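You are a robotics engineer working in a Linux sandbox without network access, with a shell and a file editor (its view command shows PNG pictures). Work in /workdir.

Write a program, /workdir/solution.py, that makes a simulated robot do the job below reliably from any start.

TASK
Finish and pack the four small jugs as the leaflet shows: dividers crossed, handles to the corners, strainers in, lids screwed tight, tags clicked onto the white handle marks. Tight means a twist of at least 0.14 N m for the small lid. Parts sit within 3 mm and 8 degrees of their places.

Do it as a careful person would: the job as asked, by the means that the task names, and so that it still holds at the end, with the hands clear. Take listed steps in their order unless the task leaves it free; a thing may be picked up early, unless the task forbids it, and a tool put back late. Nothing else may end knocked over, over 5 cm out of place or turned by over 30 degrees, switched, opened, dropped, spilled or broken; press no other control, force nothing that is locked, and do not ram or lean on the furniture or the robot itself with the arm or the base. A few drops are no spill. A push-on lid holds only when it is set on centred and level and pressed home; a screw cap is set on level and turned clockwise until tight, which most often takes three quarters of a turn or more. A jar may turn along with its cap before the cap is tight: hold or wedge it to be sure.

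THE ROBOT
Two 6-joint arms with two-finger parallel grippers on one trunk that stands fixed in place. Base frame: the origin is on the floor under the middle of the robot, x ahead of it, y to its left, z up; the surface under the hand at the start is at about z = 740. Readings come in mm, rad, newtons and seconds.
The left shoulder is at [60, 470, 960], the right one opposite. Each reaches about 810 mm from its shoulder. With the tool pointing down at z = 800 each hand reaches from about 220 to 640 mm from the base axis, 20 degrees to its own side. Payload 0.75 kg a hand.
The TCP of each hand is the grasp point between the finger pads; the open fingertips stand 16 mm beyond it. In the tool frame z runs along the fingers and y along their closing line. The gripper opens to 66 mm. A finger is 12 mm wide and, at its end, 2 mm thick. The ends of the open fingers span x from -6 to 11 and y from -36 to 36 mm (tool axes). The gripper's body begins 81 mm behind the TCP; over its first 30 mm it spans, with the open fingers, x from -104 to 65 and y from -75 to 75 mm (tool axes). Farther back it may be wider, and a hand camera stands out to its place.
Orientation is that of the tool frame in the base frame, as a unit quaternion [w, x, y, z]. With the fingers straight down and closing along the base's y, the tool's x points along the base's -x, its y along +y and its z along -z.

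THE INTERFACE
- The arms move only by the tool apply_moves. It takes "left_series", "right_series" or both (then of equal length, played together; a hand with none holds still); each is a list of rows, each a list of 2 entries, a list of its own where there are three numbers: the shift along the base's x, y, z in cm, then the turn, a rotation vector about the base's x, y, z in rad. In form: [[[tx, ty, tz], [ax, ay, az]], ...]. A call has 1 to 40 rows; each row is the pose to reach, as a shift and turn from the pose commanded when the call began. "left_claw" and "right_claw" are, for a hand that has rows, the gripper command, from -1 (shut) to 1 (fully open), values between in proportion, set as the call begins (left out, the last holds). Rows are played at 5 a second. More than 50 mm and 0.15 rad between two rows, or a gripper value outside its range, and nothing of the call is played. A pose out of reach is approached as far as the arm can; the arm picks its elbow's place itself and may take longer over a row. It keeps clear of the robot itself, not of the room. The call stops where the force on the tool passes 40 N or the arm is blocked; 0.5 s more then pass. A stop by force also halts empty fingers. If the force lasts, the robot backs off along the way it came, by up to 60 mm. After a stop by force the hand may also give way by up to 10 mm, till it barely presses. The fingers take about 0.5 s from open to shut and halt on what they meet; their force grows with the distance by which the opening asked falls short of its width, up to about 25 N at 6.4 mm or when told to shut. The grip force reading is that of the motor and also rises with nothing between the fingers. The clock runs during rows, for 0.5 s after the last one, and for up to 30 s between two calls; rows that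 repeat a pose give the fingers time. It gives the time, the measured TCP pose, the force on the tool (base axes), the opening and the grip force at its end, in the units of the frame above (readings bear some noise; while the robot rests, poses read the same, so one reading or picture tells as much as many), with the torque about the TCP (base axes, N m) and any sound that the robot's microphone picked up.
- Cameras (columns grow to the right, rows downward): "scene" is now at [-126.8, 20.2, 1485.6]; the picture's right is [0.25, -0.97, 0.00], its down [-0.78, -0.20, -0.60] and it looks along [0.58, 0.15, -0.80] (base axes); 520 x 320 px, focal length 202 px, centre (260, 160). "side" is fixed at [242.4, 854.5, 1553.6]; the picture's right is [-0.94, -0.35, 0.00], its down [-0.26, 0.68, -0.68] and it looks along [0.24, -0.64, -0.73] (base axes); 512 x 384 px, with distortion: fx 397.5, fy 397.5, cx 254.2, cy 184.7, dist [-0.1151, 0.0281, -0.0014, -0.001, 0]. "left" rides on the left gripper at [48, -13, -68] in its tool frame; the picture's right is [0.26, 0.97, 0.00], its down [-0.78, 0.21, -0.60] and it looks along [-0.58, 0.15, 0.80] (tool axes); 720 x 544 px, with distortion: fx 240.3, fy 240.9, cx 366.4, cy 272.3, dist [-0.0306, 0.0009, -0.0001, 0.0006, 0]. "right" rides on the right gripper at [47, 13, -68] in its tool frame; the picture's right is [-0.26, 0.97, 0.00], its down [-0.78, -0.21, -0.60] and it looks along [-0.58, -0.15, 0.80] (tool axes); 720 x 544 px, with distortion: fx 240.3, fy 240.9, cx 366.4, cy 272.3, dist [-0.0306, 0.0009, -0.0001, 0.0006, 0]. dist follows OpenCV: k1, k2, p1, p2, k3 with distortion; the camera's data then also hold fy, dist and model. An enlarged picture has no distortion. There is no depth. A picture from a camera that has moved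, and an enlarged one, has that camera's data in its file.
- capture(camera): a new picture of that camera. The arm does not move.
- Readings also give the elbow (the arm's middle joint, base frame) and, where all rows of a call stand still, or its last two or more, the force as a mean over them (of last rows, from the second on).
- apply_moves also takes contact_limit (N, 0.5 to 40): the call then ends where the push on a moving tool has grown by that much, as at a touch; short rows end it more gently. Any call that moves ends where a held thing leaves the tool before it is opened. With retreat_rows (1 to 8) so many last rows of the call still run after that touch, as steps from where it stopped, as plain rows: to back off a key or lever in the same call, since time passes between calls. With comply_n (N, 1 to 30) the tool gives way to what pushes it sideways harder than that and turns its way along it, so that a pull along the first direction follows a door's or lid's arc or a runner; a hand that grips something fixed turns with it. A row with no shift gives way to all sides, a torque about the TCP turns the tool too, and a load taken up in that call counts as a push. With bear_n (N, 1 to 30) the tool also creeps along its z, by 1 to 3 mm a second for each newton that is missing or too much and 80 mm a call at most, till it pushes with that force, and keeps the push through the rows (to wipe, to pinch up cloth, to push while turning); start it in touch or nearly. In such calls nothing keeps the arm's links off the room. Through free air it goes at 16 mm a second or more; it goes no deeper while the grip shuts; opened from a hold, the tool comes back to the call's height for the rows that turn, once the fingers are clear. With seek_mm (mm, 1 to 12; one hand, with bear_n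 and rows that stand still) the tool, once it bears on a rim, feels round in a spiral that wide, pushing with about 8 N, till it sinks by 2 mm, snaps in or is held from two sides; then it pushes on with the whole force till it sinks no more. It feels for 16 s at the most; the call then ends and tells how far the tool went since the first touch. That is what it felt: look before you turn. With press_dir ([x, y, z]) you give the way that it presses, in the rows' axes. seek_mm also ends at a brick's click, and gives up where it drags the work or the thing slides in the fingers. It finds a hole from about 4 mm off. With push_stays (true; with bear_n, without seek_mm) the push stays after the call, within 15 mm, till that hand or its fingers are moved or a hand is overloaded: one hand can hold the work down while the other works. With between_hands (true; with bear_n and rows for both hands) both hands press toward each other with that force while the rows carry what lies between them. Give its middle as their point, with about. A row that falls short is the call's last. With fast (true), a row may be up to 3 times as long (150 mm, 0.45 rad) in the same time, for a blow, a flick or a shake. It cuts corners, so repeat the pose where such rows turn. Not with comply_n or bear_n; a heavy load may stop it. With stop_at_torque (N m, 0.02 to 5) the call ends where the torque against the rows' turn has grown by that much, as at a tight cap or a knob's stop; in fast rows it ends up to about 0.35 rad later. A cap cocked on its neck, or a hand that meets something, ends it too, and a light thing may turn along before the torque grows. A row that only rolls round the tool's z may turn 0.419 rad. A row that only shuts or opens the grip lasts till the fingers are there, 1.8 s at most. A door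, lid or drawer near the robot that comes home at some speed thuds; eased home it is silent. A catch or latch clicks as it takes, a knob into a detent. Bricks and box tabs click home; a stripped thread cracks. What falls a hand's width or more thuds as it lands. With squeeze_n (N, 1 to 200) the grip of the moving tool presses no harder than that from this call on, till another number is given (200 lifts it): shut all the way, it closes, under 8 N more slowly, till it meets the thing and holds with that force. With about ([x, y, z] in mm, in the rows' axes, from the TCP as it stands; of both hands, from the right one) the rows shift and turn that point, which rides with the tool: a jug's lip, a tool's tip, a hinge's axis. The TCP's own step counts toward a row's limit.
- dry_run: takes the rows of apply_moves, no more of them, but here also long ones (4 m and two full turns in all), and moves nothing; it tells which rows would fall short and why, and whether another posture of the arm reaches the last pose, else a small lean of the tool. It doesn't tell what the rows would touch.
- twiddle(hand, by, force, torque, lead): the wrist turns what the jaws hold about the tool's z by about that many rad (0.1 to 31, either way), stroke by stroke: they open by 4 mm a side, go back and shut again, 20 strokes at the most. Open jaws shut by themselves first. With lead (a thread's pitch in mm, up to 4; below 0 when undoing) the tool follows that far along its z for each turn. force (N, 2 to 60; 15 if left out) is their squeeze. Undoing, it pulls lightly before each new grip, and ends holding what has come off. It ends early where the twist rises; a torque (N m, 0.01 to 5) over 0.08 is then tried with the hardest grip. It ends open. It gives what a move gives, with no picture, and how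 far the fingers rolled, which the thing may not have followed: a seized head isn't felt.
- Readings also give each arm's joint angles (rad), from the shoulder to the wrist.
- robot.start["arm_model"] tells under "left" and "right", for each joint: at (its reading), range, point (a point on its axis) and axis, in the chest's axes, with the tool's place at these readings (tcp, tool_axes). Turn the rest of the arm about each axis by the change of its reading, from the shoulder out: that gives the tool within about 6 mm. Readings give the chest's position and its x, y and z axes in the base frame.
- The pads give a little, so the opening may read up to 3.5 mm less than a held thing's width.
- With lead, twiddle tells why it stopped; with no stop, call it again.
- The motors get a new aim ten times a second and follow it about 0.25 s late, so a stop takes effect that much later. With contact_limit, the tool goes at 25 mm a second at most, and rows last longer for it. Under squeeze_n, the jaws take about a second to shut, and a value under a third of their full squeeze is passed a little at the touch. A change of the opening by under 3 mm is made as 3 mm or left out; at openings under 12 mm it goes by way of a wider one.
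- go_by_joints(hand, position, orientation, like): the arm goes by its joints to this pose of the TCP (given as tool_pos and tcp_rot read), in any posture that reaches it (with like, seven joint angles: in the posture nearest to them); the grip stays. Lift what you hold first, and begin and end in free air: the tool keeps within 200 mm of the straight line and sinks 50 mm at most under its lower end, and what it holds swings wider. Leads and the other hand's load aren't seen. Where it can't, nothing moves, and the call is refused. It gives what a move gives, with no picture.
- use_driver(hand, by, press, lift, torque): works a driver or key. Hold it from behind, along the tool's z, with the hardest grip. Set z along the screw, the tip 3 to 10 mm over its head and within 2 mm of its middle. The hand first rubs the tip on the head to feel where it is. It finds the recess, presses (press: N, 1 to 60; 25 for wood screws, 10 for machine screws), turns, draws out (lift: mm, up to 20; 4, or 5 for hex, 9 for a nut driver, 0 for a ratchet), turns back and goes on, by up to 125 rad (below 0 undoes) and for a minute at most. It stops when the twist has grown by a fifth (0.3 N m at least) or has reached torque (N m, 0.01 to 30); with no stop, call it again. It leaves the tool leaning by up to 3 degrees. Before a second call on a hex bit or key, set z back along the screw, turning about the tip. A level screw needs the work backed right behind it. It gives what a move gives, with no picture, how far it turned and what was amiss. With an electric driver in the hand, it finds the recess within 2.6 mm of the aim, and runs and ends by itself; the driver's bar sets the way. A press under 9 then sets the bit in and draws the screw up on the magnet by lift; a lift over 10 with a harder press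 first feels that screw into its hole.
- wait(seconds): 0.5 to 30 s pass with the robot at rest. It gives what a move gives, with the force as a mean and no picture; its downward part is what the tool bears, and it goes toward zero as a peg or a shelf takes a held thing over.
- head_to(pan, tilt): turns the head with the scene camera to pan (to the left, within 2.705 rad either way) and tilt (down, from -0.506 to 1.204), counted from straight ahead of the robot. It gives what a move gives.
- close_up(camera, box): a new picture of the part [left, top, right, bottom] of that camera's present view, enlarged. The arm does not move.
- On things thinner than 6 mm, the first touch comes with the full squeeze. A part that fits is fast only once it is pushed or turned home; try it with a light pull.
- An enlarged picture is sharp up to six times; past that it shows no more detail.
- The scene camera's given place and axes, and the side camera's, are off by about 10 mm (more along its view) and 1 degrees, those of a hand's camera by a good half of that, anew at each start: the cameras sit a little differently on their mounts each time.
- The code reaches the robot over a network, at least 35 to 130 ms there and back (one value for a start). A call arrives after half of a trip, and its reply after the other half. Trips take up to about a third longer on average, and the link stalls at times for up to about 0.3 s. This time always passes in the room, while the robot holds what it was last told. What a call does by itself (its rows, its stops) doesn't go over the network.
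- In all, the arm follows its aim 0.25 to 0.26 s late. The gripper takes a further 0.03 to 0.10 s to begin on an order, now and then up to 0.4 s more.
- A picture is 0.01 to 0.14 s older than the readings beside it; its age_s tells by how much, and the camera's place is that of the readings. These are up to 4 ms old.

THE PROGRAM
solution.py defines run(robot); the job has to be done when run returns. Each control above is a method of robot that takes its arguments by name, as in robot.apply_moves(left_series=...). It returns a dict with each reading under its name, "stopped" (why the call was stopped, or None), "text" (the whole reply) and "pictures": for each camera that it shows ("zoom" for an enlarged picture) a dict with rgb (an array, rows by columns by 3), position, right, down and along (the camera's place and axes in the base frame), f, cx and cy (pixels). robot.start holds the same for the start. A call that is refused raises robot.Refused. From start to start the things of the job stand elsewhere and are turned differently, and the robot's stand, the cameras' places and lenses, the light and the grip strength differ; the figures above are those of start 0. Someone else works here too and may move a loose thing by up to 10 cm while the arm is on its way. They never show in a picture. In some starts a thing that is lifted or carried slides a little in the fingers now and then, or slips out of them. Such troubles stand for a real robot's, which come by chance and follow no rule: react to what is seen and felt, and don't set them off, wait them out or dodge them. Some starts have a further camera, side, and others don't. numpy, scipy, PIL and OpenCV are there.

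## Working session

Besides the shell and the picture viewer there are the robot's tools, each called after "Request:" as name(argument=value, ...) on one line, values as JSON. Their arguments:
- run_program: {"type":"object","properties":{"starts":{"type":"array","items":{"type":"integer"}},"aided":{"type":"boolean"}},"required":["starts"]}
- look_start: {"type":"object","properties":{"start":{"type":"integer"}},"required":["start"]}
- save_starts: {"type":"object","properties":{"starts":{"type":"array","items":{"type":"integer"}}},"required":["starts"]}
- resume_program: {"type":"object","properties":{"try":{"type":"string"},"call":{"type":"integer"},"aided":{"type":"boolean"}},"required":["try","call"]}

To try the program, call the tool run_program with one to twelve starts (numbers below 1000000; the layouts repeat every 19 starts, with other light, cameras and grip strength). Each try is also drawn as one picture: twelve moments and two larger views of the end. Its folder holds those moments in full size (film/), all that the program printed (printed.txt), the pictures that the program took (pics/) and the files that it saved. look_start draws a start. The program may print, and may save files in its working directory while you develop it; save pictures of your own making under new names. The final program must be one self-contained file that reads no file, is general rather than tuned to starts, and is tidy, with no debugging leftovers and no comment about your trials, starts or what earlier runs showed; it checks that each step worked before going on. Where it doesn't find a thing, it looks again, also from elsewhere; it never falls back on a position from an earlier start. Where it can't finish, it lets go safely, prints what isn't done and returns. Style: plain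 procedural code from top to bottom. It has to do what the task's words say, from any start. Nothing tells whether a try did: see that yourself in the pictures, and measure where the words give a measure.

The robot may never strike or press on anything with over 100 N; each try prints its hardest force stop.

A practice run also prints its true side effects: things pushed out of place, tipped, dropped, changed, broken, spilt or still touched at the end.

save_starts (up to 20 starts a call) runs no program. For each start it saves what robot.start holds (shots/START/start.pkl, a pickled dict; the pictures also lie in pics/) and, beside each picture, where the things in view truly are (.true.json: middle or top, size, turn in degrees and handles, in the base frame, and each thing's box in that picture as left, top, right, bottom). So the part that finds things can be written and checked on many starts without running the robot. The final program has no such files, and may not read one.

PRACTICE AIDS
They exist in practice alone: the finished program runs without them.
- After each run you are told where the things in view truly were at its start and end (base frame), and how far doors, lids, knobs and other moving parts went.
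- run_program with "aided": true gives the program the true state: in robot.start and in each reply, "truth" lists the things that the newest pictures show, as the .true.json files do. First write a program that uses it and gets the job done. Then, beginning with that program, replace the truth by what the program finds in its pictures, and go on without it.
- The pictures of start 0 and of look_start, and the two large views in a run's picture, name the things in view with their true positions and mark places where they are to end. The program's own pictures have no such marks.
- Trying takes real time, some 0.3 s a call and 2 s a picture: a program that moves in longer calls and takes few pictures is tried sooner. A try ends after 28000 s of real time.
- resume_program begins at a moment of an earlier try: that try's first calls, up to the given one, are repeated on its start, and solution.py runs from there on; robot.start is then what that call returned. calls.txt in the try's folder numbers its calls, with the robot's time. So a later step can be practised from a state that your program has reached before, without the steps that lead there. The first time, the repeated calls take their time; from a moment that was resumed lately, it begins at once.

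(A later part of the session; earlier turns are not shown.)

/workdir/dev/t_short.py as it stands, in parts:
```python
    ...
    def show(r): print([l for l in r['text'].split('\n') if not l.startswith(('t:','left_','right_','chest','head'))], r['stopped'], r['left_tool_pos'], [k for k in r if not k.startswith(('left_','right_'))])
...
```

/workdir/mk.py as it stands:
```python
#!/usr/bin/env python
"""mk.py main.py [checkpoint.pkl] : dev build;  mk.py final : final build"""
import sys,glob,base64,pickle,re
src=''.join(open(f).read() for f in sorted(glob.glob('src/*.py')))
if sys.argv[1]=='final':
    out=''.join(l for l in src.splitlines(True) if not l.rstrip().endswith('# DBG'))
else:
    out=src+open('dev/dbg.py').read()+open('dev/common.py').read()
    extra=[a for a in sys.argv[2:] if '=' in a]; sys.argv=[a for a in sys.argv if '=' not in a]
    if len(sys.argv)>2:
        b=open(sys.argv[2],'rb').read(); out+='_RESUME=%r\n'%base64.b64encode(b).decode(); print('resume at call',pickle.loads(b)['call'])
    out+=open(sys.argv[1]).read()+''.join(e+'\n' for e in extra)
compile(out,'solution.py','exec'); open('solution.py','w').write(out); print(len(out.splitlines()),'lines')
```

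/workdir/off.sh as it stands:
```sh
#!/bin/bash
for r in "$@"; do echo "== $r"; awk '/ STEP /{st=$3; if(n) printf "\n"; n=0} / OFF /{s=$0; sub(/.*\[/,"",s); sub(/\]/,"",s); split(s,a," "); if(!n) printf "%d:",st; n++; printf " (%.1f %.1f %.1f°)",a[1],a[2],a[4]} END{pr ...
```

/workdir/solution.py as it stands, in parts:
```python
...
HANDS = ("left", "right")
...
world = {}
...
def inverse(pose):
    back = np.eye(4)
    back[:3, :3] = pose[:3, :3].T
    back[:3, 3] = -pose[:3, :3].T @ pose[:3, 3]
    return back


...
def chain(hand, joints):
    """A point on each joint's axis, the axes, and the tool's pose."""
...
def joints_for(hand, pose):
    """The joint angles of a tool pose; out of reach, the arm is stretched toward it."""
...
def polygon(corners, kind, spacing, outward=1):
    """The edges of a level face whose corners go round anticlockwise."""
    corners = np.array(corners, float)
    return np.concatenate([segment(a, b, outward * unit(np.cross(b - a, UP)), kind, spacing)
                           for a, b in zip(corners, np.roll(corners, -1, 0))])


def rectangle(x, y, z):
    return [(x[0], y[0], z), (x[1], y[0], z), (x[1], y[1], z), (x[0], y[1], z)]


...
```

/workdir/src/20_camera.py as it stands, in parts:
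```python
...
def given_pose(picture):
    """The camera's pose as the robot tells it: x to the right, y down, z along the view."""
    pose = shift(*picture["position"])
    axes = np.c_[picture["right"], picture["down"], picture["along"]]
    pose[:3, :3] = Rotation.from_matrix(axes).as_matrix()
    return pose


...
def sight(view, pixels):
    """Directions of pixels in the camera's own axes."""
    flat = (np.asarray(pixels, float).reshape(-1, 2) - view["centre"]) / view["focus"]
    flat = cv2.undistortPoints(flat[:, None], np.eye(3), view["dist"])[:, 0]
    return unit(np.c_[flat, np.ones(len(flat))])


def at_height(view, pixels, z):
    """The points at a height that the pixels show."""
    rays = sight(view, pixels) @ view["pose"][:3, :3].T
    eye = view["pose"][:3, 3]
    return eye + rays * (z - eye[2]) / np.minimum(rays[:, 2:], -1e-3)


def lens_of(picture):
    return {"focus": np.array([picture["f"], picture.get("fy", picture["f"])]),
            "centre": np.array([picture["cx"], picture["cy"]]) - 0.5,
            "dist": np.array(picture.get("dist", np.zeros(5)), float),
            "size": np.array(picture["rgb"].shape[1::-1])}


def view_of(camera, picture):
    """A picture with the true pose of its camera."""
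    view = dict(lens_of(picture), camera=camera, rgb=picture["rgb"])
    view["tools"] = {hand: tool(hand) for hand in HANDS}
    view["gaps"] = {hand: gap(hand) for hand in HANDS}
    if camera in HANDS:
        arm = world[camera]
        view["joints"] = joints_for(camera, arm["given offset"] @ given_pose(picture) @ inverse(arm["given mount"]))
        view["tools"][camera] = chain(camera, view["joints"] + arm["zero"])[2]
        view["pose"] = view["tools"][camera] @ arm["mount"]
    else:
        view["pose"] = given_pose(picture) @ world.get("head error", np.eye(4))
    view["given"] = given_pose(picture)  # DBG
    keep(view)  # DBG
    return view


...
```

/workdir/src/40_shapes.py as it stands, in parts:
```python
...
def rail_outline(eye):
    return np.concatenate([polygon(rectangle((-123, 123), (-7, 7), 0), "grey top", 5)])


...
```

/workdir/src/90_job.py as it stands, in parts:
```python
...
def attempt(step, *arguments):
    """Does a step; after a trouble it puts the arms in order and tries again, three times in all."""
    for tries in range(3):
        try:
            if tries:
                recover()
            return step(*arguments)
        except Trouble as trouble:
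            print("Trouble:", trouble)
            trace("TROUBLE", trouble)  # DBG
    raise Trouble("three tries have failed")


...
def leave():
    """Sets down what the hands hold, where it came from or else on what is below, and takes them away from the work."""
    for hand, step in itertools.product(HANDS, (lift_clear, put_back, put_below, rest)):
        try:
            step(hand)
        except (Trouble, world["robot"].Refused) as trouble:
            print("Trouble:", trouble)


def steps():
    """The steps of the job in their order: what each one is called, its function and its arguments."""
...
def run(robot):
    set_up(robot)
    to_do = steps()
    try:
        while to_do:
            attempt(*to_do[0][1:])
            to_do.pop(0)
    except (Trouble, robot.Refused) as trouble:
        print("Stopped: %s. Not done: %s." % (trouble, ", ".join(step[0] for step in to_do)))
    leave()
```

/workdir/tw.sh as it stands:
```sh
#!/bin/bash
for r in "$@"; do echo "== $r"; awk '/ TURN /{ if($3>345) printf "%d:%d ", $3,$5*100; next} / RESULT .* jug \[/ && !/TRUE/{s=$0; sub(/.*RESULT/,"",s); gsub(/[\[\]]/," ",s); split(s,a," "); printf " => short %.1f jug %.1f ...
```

```bash
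cd /workdir; cat dev/dbg.py dev/common.py dev/full.py; grep -n "at_height\|head error" -r dev/*.py *.py | grep -v "^solution" | cut -c1-120 | head
```

```text
import pickle as _pickle, time as _time
_log = {"n": 0, "f": None, "t0": _time.time()}
def _fmt(a):
    if isinstance(a, np.ndarray): return np.array2string(a, precision=2, suppress_small=True, max_line_width=250).replace("\n", "")
    if isinstance(a, float): return "%.2f" % a
    return str(a)
def trace(*a):
    if _log.get("off"):
        if _log["off"] == "print": print(*map(_fmt, a))
        return
    if _log["f"] is None: _log["f"] = open("log.txt", "w")
    r = world["reply"]
    if a[0] == "play":
        h = a[1]; _log["calls"] = _log.get("calls", 0) + 1
        extra = [l for l in r["text"].split("\n") if not l.startswith(("t:", "left", "right", "chest", "head", "stops so far"))]
        a = a + ("at", tool(h)[:3, 3], "lag", between(world[h]["aim"], read_pose(h)), "F", r[h + "_ft_force"], "M", r[h + "_moment"], "gap", gap(h), r[h + "_gripper_force"], extra or "")
    _log["f"].write("%.1f " % r.get("t", -1) + " ".join(map(_fmt, a)) + "\n"); _log["f"].flush()
def keep(view):
    if _log.get("off"): return
    _log["n"] += 1; view["n"] = _log["n"]
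    st = {k: world[k] for k in world if k not in ("robot", "reply", "cov")}
    _pickle.dump({"view": dict(view, rgb=cv2.imencode(".png", view["rgb"])[1]), "world": st, "reply": {k: v for k, v in world["reply"].items() if k not in ("pictures", "arm_model")}}, open("v%03d.pkl" % _log["n"], "wb"))
    trace("view", _log["n"], view["camera"])
import faulthandler as _fh
_LIMIT = 6000
def _watch():
    if _log.get("off"): return
    if _time.time() - _log["t0"] > _LIMIT: raise SystemExit("watchdog: total time")
    _fh.dump_traceback_later(600, exit=True)
class _Counted:
    """counts calls, keeps truth"""
    def __init__(s, robot): s._r = robot; s.start = robot.start; s.Refused = robot.Refused
    def __getattr__(s, name):
        f = getattr(s._r, name)
        def call(**kw):
            _watch(); r = f(**kw); _log["call"] = _log.get("call", 0) + 1
            if r.get("truth"): _log["truth"] = r["truth"]
            _log["last"] = r
            return r
        return call
def checkpoint(name):
    if _log.get("off"): return
    st = {k: world[k] for k in world if k not in ("robot", "reply", "cov")}
    _pickle.dump({"world": st, "call": _log.get("call", 0), "n": _log["n"], "reply": {k: v for k, v in world["reply"].items() if k not in ("pictures", "arm_model")}}, open("cp_%s.pkl" % name, "wb"))
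    trace("checkpoint", name, "call", _log.get("call", 0))
def begin(robot):
    """dev entry: set up afresh or from an embedded checkpoint"""
    _watch(); robot = _Counted(robot)
    if _RESUME is None:
        set_up(robot); return None
    import base64
    d = _pickle.loads(base64.b64decode(_RESUME)); world.clear(); world.update(d["world"]); world.update(robot=robot, reply=d["reply"])
    _log["call"] = d["call"]; _log["n"] = d["n"]
    return d
_RESUME = None
_TILT,_FAR=0,False
def true_push(tag):
    if not _FAR: return
    T=world["reply"].get("truth") or []; T=T if isinstance(T,list) else T["things"]
    near=lambda name,p: min([x for x in T if x["name"]==name] or [None],key=lambda x:x and np.linalg.norm(np.array(x["centre"])-p))
    t=near("clip tag",tag["pose"][:3,3]); j=near("small jug",tag["pose"][:3,3]); l=near("small lid",tag["pose"][:3,3])
    if t and j: trace("TRUEP","tag",t["centre"],t["tilt"],"jug",j["centre"],j["yaw"],j["tilt"],"lid",l and l["centre"])
def packed():
    c=things('carton')[0]
    return [min(things('jug'),key=lambda j:np.linalg.norm((j['pose']-c['pose']@cell)[:3,3])) for cell in CELLS]
def tr(name,near):
    if 'truth' not in _log: return None
    T=[t for t in _log['truth'] if t['name']==name] if isinstance(_log['truth'],list) else [t for t in _log['truth']['things'] if t['name']==name]
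    if not T: return None
    t=min(T,key=lambda t:np.linalg.norm(np.array(t['centre'][:2])-near[:2])); return [t[k] for k in t if k not in ('name','box','size')]
def said():
    return [l for l in world['reply']['text'].split('\n') if not l.startswith(("t:", "left", "right", "chest", "head"))] or ''
def name_cells():
    for j,cell in zip(packed(),CELLS): j['cell']=cell
def true_tag(tag):
    T=_log.get('truth'); T=T if isinstance(T,list) or not T else T['things']
    j=tag['on'] and tr('small jug',carry(tag['on']['pose'],(-20,0,0)))
    t=tr('clip tag',tag['pose'][:3,3])
    if j and t: return (inverse(standing(*j[0],j[1])@shift(20,0,-86)@TAG_PLACE)@standing(*t[0],t[1])@shift(0,1.2,27.5))[:3,3],t[1]-j[1],t[2],j[2]
import traceback as _tb
def report():
    """true state, where the aid gives it"""
    T=_log.get('truth')
    if T: trace('TRUTH',*[(t['name'][-5:],t['centre'],t['yaw'],t['tilt']) for t in (T if isinstance(T,list) else T['things'])])
def run(robot):
    d=begin(robot); world.setdefault('lost',[]); to_do=steps(); first=world.get('step',_FIRST if d else 0)
    if d and 'step' not in world and first>=9:
        name_cells()
    for t in world['things']: t.setdefault('from',t['pose']); t.setdefault('askew',0.0)
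    for j in things('jug'):
        if 'cell' in j: j['cell']=min(CELLS,key=lambda c:np.abs(c-j['cell']).sum())
    try:
        for k,(name,*step) in enumerate(to_do):
            if k<first or k in _SKIP: continue
            if k>=_LAST: break
            trace('STEP',k,name,'real %d'%(_time.time()-_log['t0']),'cpu %d'%_time.process_time(),'MB %d'%(__import__('resource').getrusage(0).ru_maxrss/1024))
            attempt(*step); world['step']=k+1; checkpoint('s%02d'%(k+1))
        print('done',int(world['reply']['t']))
    except (Trouble,robot.Refused) as t:
        print('STOPPED at',k,name,t); trace('STOPPED',_tb.format_exc())
    except Exception:
        print('CRASH at',k,name,_tb.format_exc()[-600:]); trace('CRASH',_tb.format_exc()); return
    leave(); trace('END','real %d'%(_time.time()-_log['t0']),'cpu %d'%_time.process_time(),'MB %d'%(__import__('resource').getrusage(0).ru_maxrss/1024))
import os as _os
_FIRST,_LAST,_SKIP=13,99,()
```

```bash
cd /workdir; R=$(cd runs; ls -d 070_*); ./tw.sh $R 2>&1 | cut -c1-170; ./off.sh $R | cut -c1-600; ls runs/070_start68 | grep -v pkl; cat runs/070_start68/printed.txt | head -20
```

```text
== 070_start65
345:14 349:20 350:18 352:17 354:23 356:22 357:24 359:27 361:31 363:25 365:33 366:44  => short -1.2 jug -1.6 2.6 -6.2
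345:13 349:19 351:18 353:18 355:20 357:21 359:25 361:27 363:21 365:27 366:43  => short 0.4 jug -3.1 0.2 -4.9
345:16 349:21 351:23 352:19 354:23 356:26 358:28 360:28 362:24 364:28 364:52  => short 0.5 jug -0.6 0.7 -1.7
346:19 348:21 350:23 352:22 354:25 356:24 358:27 360:28 362:37  => short 3.4 jug -1.4 -0.1 -3.5
== 070_start66
345:15 349:18 350:19 352:30 354:20 356:22 357:20 359:23 361:28 363:26 364:42  => short -0.6 jug 2.5 1.8 -5.3
348:23 350:21 351:28 353:26 355:33 357:26 359:27 361:28 363:38  => short -0.6 jug 1.1 -1.1 0.1
345:12 349:16 353:16 357:17 358:25 360:25 361:27 363:27 365:27 367:30 369:35  => short -0.8 jug -0.3 3.0 -1.3
346:15 350:13 354:18 355:25 357:24 359:30 361:25 363:22 364:34 365:50  => short -0.5 jug -1.0 -0.8 -2.7
== 070_start67
345:4 349:6 353:7 356:16 360:19 362:21 364:23 366:26 367:25 370:26 371:28 374:26 375:28 376:43  => short -0.7 jug -1.3 7.3 -11.7
345:14 349:18 351:18 353:21 355:22 357:28 359:23 360:27 362:26 365:25 366:28 368:39  => short 0.8 jug -3.9 1.6 -6.1
345:16 349:13 353:21 355:24 356:25 358:27 360:24 362:32 364:24 366:37  => short 2.8 jug -0.8 2.8 -1.7
346:17 348:21 349:22 351:21 353:24 355:28 357:28 359:27 361:27 362:35  => short 1.0 jug -1.0 -0.1 -3.4
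== 070_start68
346:9 349:14 353:19 355:20 357:24 359:31 361:24 362:28 364:24 366:28 368:28 370:28 371:36  => short -1.1 jug 0.5 3.4 -7.5
346:12 350:15 354:23 356:18 357:22 359:25 361:32 363:28 365:25 367:28 368:39  => short 1.2 jug -1.6 -0.1 -6.1
346:12 350:15 353:20 355:18 357:21 359:22 360:24 362:25 363:31 365:28 367:28 368:45  => short 0.7 jug -0.1 2.1 -0.9
349:14 352:19 354:18 356:21 357:28 360:24 361:28 364:30 365:25 368:23 369:44  => short -0.5 jug -1.4 -3.7 -8.6
== 070_start69
345:8 349:15 352:20 354:18 356:21 358:23 359:23 361:28 363:25 365:30 367:25 369:33 371:35  => short -1.3 jug -0.9 4.1 -8.4
345:9 349:11 352:22 355:26 357:24 358:24 360:27 362:30 364:28 366:28 368:31 368:55  => short -0.4 jug -2.2 -0.9 -6.5
345:12 349:14 353:13 356:18 358:23 360:25 362:27 364:27 365:24 366:45  => short 1.0 jug -1.1 2.3 -0.6
347:15 351:16 355:23 357:19 358:24 360:23 362:23 364:21 366:25 367:34 370:28 371:47  => short -0.3 jug -2.3 -5.6 -10.0
== 070_start70
348:23 349:20 351:21 353:31 355:30 357:28 358:31 361:28 362:28 363:51  => short -1.2 jug 1.4 -0.2 -3.1
345:11 348:15 352:19 354:18 356:18 358:24 359:31 361:25 363:28 366:20 367:39  => short 1.1 jug -4.3 -0.5 -6.0
345:12 349:14 353:21 354:17 356:19 358:19 360:19 362:27 363:26 365:25 368:21 369:26 370:56  => short 0.5 jug -0.2 2.1 -0.7
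346:11 351:15 354:15 358:24 360:22 362:27 363:26 366:25 367:28 368:42  => short 1.7 jug -1.4 -3.2 -8.7
== 070_start71
348:19 349:23 351:22 353:21 355:26 357:24 359:32 361:30 363:24 365:27 367:38  => short -1.2 jug 1.0 1.6 -5.6
345:13 349:17 350:19 352:15 356:21 358:21 360:22 362:25 364:28 365:24 367:35  => short 1.4 jug -4.6 1.4 -4.7
345:2 349:8 353:15 357:18 358:19 360:24 362:25 363:30 366:28 367:28 369:43  => short -0.1 jug -0.3 2.4 -1.1
345:15 349:16 352:22 354:23 356:23 358:22 360:21 362:28 364:28 365:46  => short 1.1 jug -0.6 -1.4 -5.7
== 070_start72
347:13 351:21 353:21 355:26 357:25 358:28 360:26 362:28 364:32 366:26 368:32 369:45  => short 0.1 jug 1.6 4.1 -8.4
348:16 352:23 354:21 356:24 357:27 359:28 361:24 363:27 365:32 367:32 368:54  => short 0.5 jug -3.1 -0.3 -6.0
345:9 349:9 353:15 357:18 358:16 362:28 363:28 365:28 367:27 369:27 371:28 371:52  => short 1.5 jug 0.2 2.9 -2.5
348:16 352:20 354:14 358:25 359:26 361:30 363:30 365:25 366:38  => short 1.1 jug -1.3 -0.6 -4.1
== 070_start65
2: (1.8 1.9 0.7°) (-0.1 0.6 -0.1°)|3: (0.8 -1.3 -0.4°)|5: (-1.7 -1.2 -0.2°) (-0.2 -0.4 -0.1°)|6: (-0.2 1.6 0.2°)|7: (-0.4 -0.5 0.1°)|8: (-0.2 0.4 0.5°)|13: (3.3 -1.0 -5.6°) (0.0 0.6 -0.3°)|14: (1.3 -1.0 -4.9°)|15: (0.1 1.1 -1.7°)|16: (-0.8 -1.4 -3.4°)|21: (-0.3 1.6 -1.2°) (0.7 -0.1 -0.3°)|22: (3.3 0.1 -4.7°) (1.1 -4.8 -1.9°) (-0.3 1.1 -0.4°)|23: (0.6 0.5 -1.3°)|24: (-0.7 -1.2 -2.6°)|
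== 070_start66
2: (0.9 -0.9 -0.4°)|3: (0.5 0.5 0.0°)|5: (-0.0 1.8 -0.2°)|6: (2.3 -0.3 -0.2°) (1.7 -1.6 -0.0°) (1.9 -2.2 -0.2°) (2.0 -0.5 0.3°)|7: (-1.3 0.5 0.1°)|8: (-0.1 -1.0 1.0°)|13: (0.9 -2.0 -5.0°)|14: (-0.2 1.4 -0.8°)|15: (2.2 2.9 -2.0°) (-1.1 1.8 0.1°)|16: (-0.5 -1.9 -3.8°)|21: (1.9 -1.8 -5.6°) (1.2 1.8 -0.1°) (-0.3 0.4 -0.0°)|22: (1.4 3.3 0.8°) (1.2 -2.2 0.5°) (1.5 -0.9 0.7°)|23: (-0.6 1.3 1.3°)|24: (0.9 -1.4 -4.2°) (-0.8 -0.1 -0.3°)|
== 070_start67
2: (-0.3 0.4 -0.3°)|3: (0.3 1.1 0.1°)|5: (2.7 -0.7 -0.5°) (2.0 -0.8 -0.1°)|6: (0.7 -1.2 -0.3°)|7: (1.5 -0.2 0.1°)|8: (0.5 1.1 0.2°)|13: (5.6 -5.0 -11.5°) (0.2 -0.2 -0.1°)|14: (1.1 -3.7 -6.0°) (0.4 -1.3 -0.1°)|15: (1.6 2.7 -0.9°) (-0.7 0.4 0.0°)|16: (-0.8 -0.9 -3.4°)|21: (1.0 0.4 -1.1°)|22: (0.4 -1.7 -0.2°) (-0.9 0.6 0.1°)|23: (0.4 0.4 0.8°)|24: (0.8 -0.4 -3.2°)|
== 070_start68
2: (1.7 0.9 0.4°)|3: (-0.1 0.2 -0.4°)|5: (0.1 0.2 -0.1°)|6: (-0.2 0.5 -0.0°)|7: (0.5 -0.2 0.4°)|8: (1.4 1.3 0.3°)|13: (2.5 -2.6 -7.2°) (2.3 -1.0 0.4°) (1.8 -0.9 0.3°)|14: (1.5 -1.0 -6.0°) (-1.2 0.5 -0.8°)|15: (2.0 1.4 -0.9°) (0.9 -2.3 0.2°) (1.5 -2.8 0.1°) (0.7 -1.3 0.0°)|16: (1.8 -4.4 -8.5°) (0.6 1.5 -0.0°)|21: (1.5 -1.1 -0.7°) (1.4 -0.2 0.2°)|22: (0.0 0.1 -2.5°)|23: (0.1 -1.5 0.7°) (0.8 -0.7 -0.1°)|24: (2.7 3.1 -2.5°) (0.4 0.2 0.4°)|
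== 070_start69
2: (1.1 -0.6 -0.3°)|3: (0.3 0.1 -0.1°)|5: (-0.3 0.3 -0.4°)|6: (-0.1 0.7 -0.1°)|7: (0.9 0.4 -0.1°)|8: (-0.3 -0.3 0.1°)|13: (3.8 -2.5 -8.3°) (-2.0 -0.2 -0.2°)|14: (2.4 -1.6 -6.4°) (-0.3 0.5 -0.4°)|15: (1.6 2.5 -0.5°) (0.3 -0.4 -0.1°)|16: (1.8 -5.5 -9.9°) (0.7 0.6 0.1°)|21: (-1.1 1.0 -0.5°) (0.3 0.0 -0.1°)|22: (-0.2 -0.1 -1.8°)|23: (-0.7 -0.2 0.5°)|24: (1.8 1.3 -0.3°) (0.1 1.2 -1.1°)|
== 070_start70
2: (-0.5 0.7 -0.3°)|3: (0.9 0.9 0.4°)|5: (0.3 -0.7 0.3°)|6: (0.1 -0.9 0.1°)|7: (0.7 0.7 0.2°)|8: (0.0 0.5 0.2°)|13: (-0.9 -0.5 -2.7°)|14: (3.0 -2.5 -6.0°) (-0.3 -0.4 -0.1°)|15: (2.2 2.2 -0.8°) (1.2 0.6 0.0°)|16: (1.8 -3.7 -8.4°) (-1.0 1.1 -0.1°)|21: (-0.6 -0.1 -2.8°)|22: (-0.3 -0.1 0.5°)|23: (2.1 1.0 -0.1°) (2.5 10.7 4.2°) (0.8 -0.4 -0.2°)|24: (-0.7 1.2 1.0°)|
== 070_start71
2: (-1.1 -0.4 -0.1°)|3: (0.8 -0.4 0.2°)|5: (0.5 -0.0 0.4°)|6: (0.8 -1.5 0.0°)|7: (0.2 0.3 -0.2°)|8: (0.5 -0.3 -0.0°)|13: (1.9 -1.8 -5.6°) (0.2 2.7 0.2°) (-2.9 1.4 0.6°) (0.0 -0.0 0.3°)|14: (2.1 -2.5 -4.7°) (1.6 -1.0 0.1°)|15: (2.0 2.0 -1.6°) (0.2 -0.0 0.1°)|16: (1.0 -1.7 -5.6°)|21: (1.0 1.3 -1.2°) (0.9 0.6 0.2°)|22: (2.3 -0.8 0.2°) (0.5 -2.2 -1.4°) (0.2 -0.5 0.3°)|23: (1.0 0.2 -0.0°)|24: (2.5 -1.3 -5.3°) (-0.0 -0.5 -0.4°)|
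== 070_start72
2: (1.3 0.5 -0.3°)|3: (1.6 0.9 0.0°)|5: (0.9 -0.5 -0.2°)|6: (0.5 -0.9 -0.1°)|7: (-0.2 0.3 0.1°)|8: (0.1 0.6 -0.2°)|13: (2.0 -4.0 -8.2°) (0.6 -0.1 -0.6°)|14: (2.4 -2.2 -6.0°) (-0.4 -0.2 -0.3°)|15: (2.4 2.0 -2.3°) (0.1 0.8 -0.4°)|16: (-0.9 -1.3 -3.7°)|21: (2.1 0.4 -0.3°) (0.5 -0.1 -0.1°)|22: (-1.0 -0.8 0.2°)|23: (-2.6 1.4 0.7°) (-1.4 -0.2 -0.1°)|24: (0.2 -0.8 -4.5°) (1.2 -0.4 -0.4°)|
calls.txt
film
film.png
log.txt
pics
printed.txt
solution.py
done 1847
```

```bash
cd /workdir; ls runs/070_start68/film; ls runs/070_start68/pics | tail -5; tail -3 runs/070_start68/calls.txt | cut -c1-200; du -sh runs; df -h . | tail -1; grep -n "at_height\|head error" -r dev *.py src | cut -c1-100 | grep -v "^solution" | head
```

```text
00_0s.png
01_57s.png
02_124s.png
03_196s.png
04_307s.png
05_427s.png
06_660s.png
07_857s.png
08_1063s.png
09_1318s.png
10_1543s.png
11_1855s.png
977_zoom.png
996_zoom.json
996_zoom.png
999_zoom.json
999_zoom.png
1322 1853.3 s apply_moves
1323 1854.4 s wait
1324 1855.4 s apply_moves
18G	runs
/dev/vda        252G   20G   63G  24% /
src/20_camera.py:30:def at_height(view, pixels, z):
src/20_camera.py:55:        view["pose"] = given_pose(picture) @ world.get("head error", np.eye(4))
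```

```bash
cd /workdir; cp -r src /tmp/src_bak_070; python - <<'E'
import re
def sub(f,a,b):
    s=open(f).read(); assert s.count(a)==1,(f,a,s.count(a)); open(f,'w').write(s.replace(a,b))
sub('src/20_camera.py','''def at_height(view, pixels, z):
    """The points at a height that the pixels show."""
    rays = sight(view, pixels) @ view["pose"][:3, :3].T
    eye = view["pose"][:3, 3]
    return eye + rays * (z - eye[2]) / np.minimum(rays[:, 2:], -1e-3)


''','')
sub('src/20_camera.py','''    """A picture with the true pose of its camera."""
    view = dict(lens_of(picture), camera=camera, rgb=picture["rgb"])
''','''    """A hand camera's picture with the true pose of that camera."""
    arm, view = world[camera], dict(lens_of(picture), camera=camera, rgb=picture["rgb"])
''')
sub('src/20_camera.py','''    if camera in HANDS:
        arm = world[camera]
        view["joints"] = joints_for(camera, arm["given offset"] @ given_pose(picture) @ inverse(arm["given mount"]))
        view["tools"][camera] = chain(camera, view["joints"] + arm["zero"])[2]
        view["pose"] = view["tools"][camera] @ arm["mount"]
    else:
        view["pose"] = given_pose(picture) @ world.get("head error", np.eye(4))
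''','''    view["joints"] = joints_for(camera, arm["given offset"] @ given_pose(picture) @ inverse(arm["given mount"]))
    view["tools"][camera] = chain(camera, view["joints"] + arm["zero"])[2]
    view["pose"] = view["tools"][camera] @ arm["mount"]
''')
sub('src/40_shapes.py','''    return np.concatenate([polygon(rectangle((-123, 123), (-7, 7), 0), "grey top", 5)])''','''    return polygon(rectangle((-123, 123), (-7, 7), 0), "grey top", 5)''')
sub('src/90_job.py','''        except Trouble as trouble:
            print("Trouble:", trouble)
            trace''','''        except (Trouble, world["robot"].Refused) as trouble:
            print("Trouble:", trouble)
            trace''')
sub('src/90_job.py','''        except (Trouble, world["robot"].Refused) as trouble:
            print("Trouble:", trouble)


def steps''','''        except Exception as trouble:
            print("Trouble:", trouble)


def steps''')
sub('src/90_job.py','''    except (Trouble, robot.Refused) as trouble:
        print("Stopped''','''    except Exception as trouble:
        print("Stopped''')
E
python mk.py final; python - <<'E'
import ast,builtins,collections
src=open('/workdir/solution.py').read(); t=ast.parse(src)
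top=set()
for n in t.body:
    if isinstance(n,(ast.FunctionDef,ast.ClassDef)): top.add(n.name)
    elif isinstance(n,(ast.Assign,ast.AugAssign)):
        for x in ast.walk(n):
            if isinstance(x,ast.Name) and isinstance(x.ctx,ast.Store): top.add(x.id)
    elif isinstance(n,(ast.Import,ast.ImportFrom)):
        for a in n.names: top.add(a.asname or a.name)
loads=collections.Counter(x.id for x in ast.walk(t) if isinstance(x,ast.Name) and isinstance(x.ctx,ast.Load))
print('unused top',sorted(k for k in top if not loads[k]))
for f in t.body:
    if isinstance(f,ast.FunctionDef):
        st=set(); ld=set(); args=set()
        for x in ast.walk(f):
            if isinstance(x,ast.Name): (st if isinstance(x.ctx,ast.Store) else ld).add(x.id)
            if isinstance(x,ast.arg): args.add(x.arg)
            if isinstance(x,ast.FunctionDef) and x is not f: st.add(x.name)
            if isinstance(x,ast.ExceptHandler) and x.name: st.add(x.name)
        un=ld-st-args-top-set(dir(builtins))
        if un: print('UNDEFINED',f.name,un)
        uu=(st|args)-ld-{'_'}
        if uu: print('unused',f.name,uu)
        sh=(st|args)&{n.name for n in t.body if isinstance(n,ast.FunctionDef)}
        if sh: print('shadow',f.name,sh)
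print(max(map(len,src.splitlines())), sum(len(l)>120 for l in src.splitlines()), sum(len(l)>125 for l in src.splitlines()))
E
grep -n "DBG\|trace\|open(\|pickle\|truth" solution.py
```

```text
2250 lines
unused top ['_']
shadow joints_for {'rest', 'lift', 'wrist'}
shadow learn {'moved'}
shadow follow {'run'}
shadow fit {'steps'}
unused rail_outline {'eye'}
shadow hand_dots {'wrist'}
shadow take_stock {'attempt'}
shadow grasps {'spots'}
unused fetch {'grasp'}
shadow centre {'attempt'}
134 28 14
```

```bash
cd /workdir; awk 'length>120 && !/# DBG$/ {print FILENAME":"FNR": "$0}' src/*.py
```

```text
src/10_arm.py:328:     The wrist stands in for small reversals of the shoulder and elbow, if the level is then off by no more than so many mm.
src/10_arm.py:359:     """Corrects the arm till a point of the tool is within so many mm, sideways and in level, of where the pose has it."""
src/30_edges.py:141:     """The part of a thing's outline that shows in a view, in the thing's own frame; a jug's includes the top of its tight lid."""
src/30_edges.py:193:     size, fitting = edge_strength(view, pixels[:, None] + offsets[:, None] * across[:, None], across[:, None], rows, 0.8)
src/30_edges.py:207:     Gives the nudge, its information matrix and the share of the outline that was found; of a loose divider's ends, if less.
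src/30_edges.py:217:                 scale = view["focus"][0] / np.median(np.linalg.norm(carry(pose, rows[:, :3]) - view["pose"][:3, 3], axis=1))
src/40_shapes.py:17:                   finger_section(34) + finger_section(62) + [(x, y, z) for x, z in ((26, -32), (26, -48), (20, -81), (-22, -81))
src/40_shapes.py:32:         near, far, farther = ((np.array(finger_section(depth)) + (0, opening / 2, 0)) * (1, side, 1) for depth in (0, 28, 50))
src/40_shapes.py:33:         rows += [segment(near[3], far[3], (0.3, side, 0.3), "dark", 2), segment(near[0], farther[0], (-1, -side, 0), "dark", 3),
src/40_shapes.py:78:             rows.append(segment((5.5 * end, -1, CARD_HEIGHT), (5.5 * end, 1, CARD_HEIGHT), (-end, 0, 0), "card top", 0.4))
src/40_shapes.py:117:             flanks(((CAP_LOW + 1, 29.5), (CAP_TOP - 2, 29.5)), eye, "red", 3), flanks(((1, 22.2), (12, 22.2)), eye, "grey", 3)]
src/40_shapes.py:155: SOLIDS = {"carton": [hull(carry(turn("z", angle), list(itertools.product((INNER, OUTER), (-OUTER, OUTER), (0, WALL_TOP)))))
src/40_shapes.py:158:           "jug": [turned(*JUG_BODY[1::2], (0, 42)), turned((132, 29.5), (156, 29.5)), box((-84, -7, 58), (-74.5, 7, 152)),
src/40_shapes.py:159:                   hull([(x, y, z) for x, z in ((-28, 169), (-65, 169), (-79, 162), (-84, 150), (-28, 152)) for y in (7, -7)]),
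src/40_shapes.py:161:                  + [turned((156, 26), (156, 29.3), (RIM, 26), (RIM, 29.3), angles=(a, a + 20, a + 40)) for a in range(0, 360, 40)],
src/40_shapes.py:162:           "lid": [turned((0, 22.2), (CAP_LOW, 22.2)), turned((CAP_LOW, 29.5), (CAP_TOP, 29.5)), box((-43.9, -6, 27), (3.9, 6, 30.5))],
src/40_shapes.py:167:           "rail": [box((-123, -7, -9), (123, 7, -3))] + [box((110 * end, -9, -66), (128 * end, 9, -9)) for end in (1, -1)]}
src/50_calibrate.py:23:     nudge, information, found = fit([dict(view, pose=arm["mount"]) for view in views], fingers, (3, 3, 3, 0.5, 0.5, 0.5), 1.5)
src/55_space.py:89:             legs.append([pose] + line(pose, clear, step) + line(clear, within_reach(hand, shift(z=height) @ pose, inward), step))
src/58_locate.py:11: SLIDES = ((0, 0, 0), (0, 6, 0), (0, 12, 0), (0, -6, 0), (7, 0, 0), (-7, 0, 0), (0, 0, 8), (0, 0, -8), (0, 0, 16), (0, 0, -16),
src/58_locate.py:162:     views = [look(camera, bounds(thing, tool(hand) @ thing["grasp"], 8 if camera == hand else 25)) for camera in cameras]
src/60_grasp.py:193:             thing["from"] = thing["pose"] if thing["pose"][2, 3] < TABLE + TOPS[thing["kind"]][1] + 12 else thing["from"]
src/68_carton.py:6: CELLS = [standing(CELL * x, CELL * y, FLOOR, np.degrees(np.arctan2(-y, -x))) for x, y in ((1, -1), (1, 1), (-1, -1), (-1, 1))]
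src/68_carton.py:101:     return max(np.hypot(*off[:2, 3]), np.hypot(*(off @ shift(-20))[:2, 3] + (20, 0)), off[2, 3] - 3, abs(yaw_of(off)) * 3 / 8)
src/70_dividers.py:15:     """The left camera looks at a divider that the right hand holds by its face near one end, where it may swing down."""
src/74_strainers.py:11:     strainer, goal = fetch("strainer", lambda: [jug["pose"] @ standing(0, 0, SEAT + 33, yaw) for yaw in range(0, 360, 30)], 35)
src/76_lids.py:62:         return 0, min(upright, key=lambda grasp: wrapped(np.degrees(joints_for("left", lid["pose"] @ grasp)[5]) - 15)), None
src/90_job.py:6:     """Looks for a thing that has slipped out of a hand: on a place of the job, if one is below it, or else on the table."""
```

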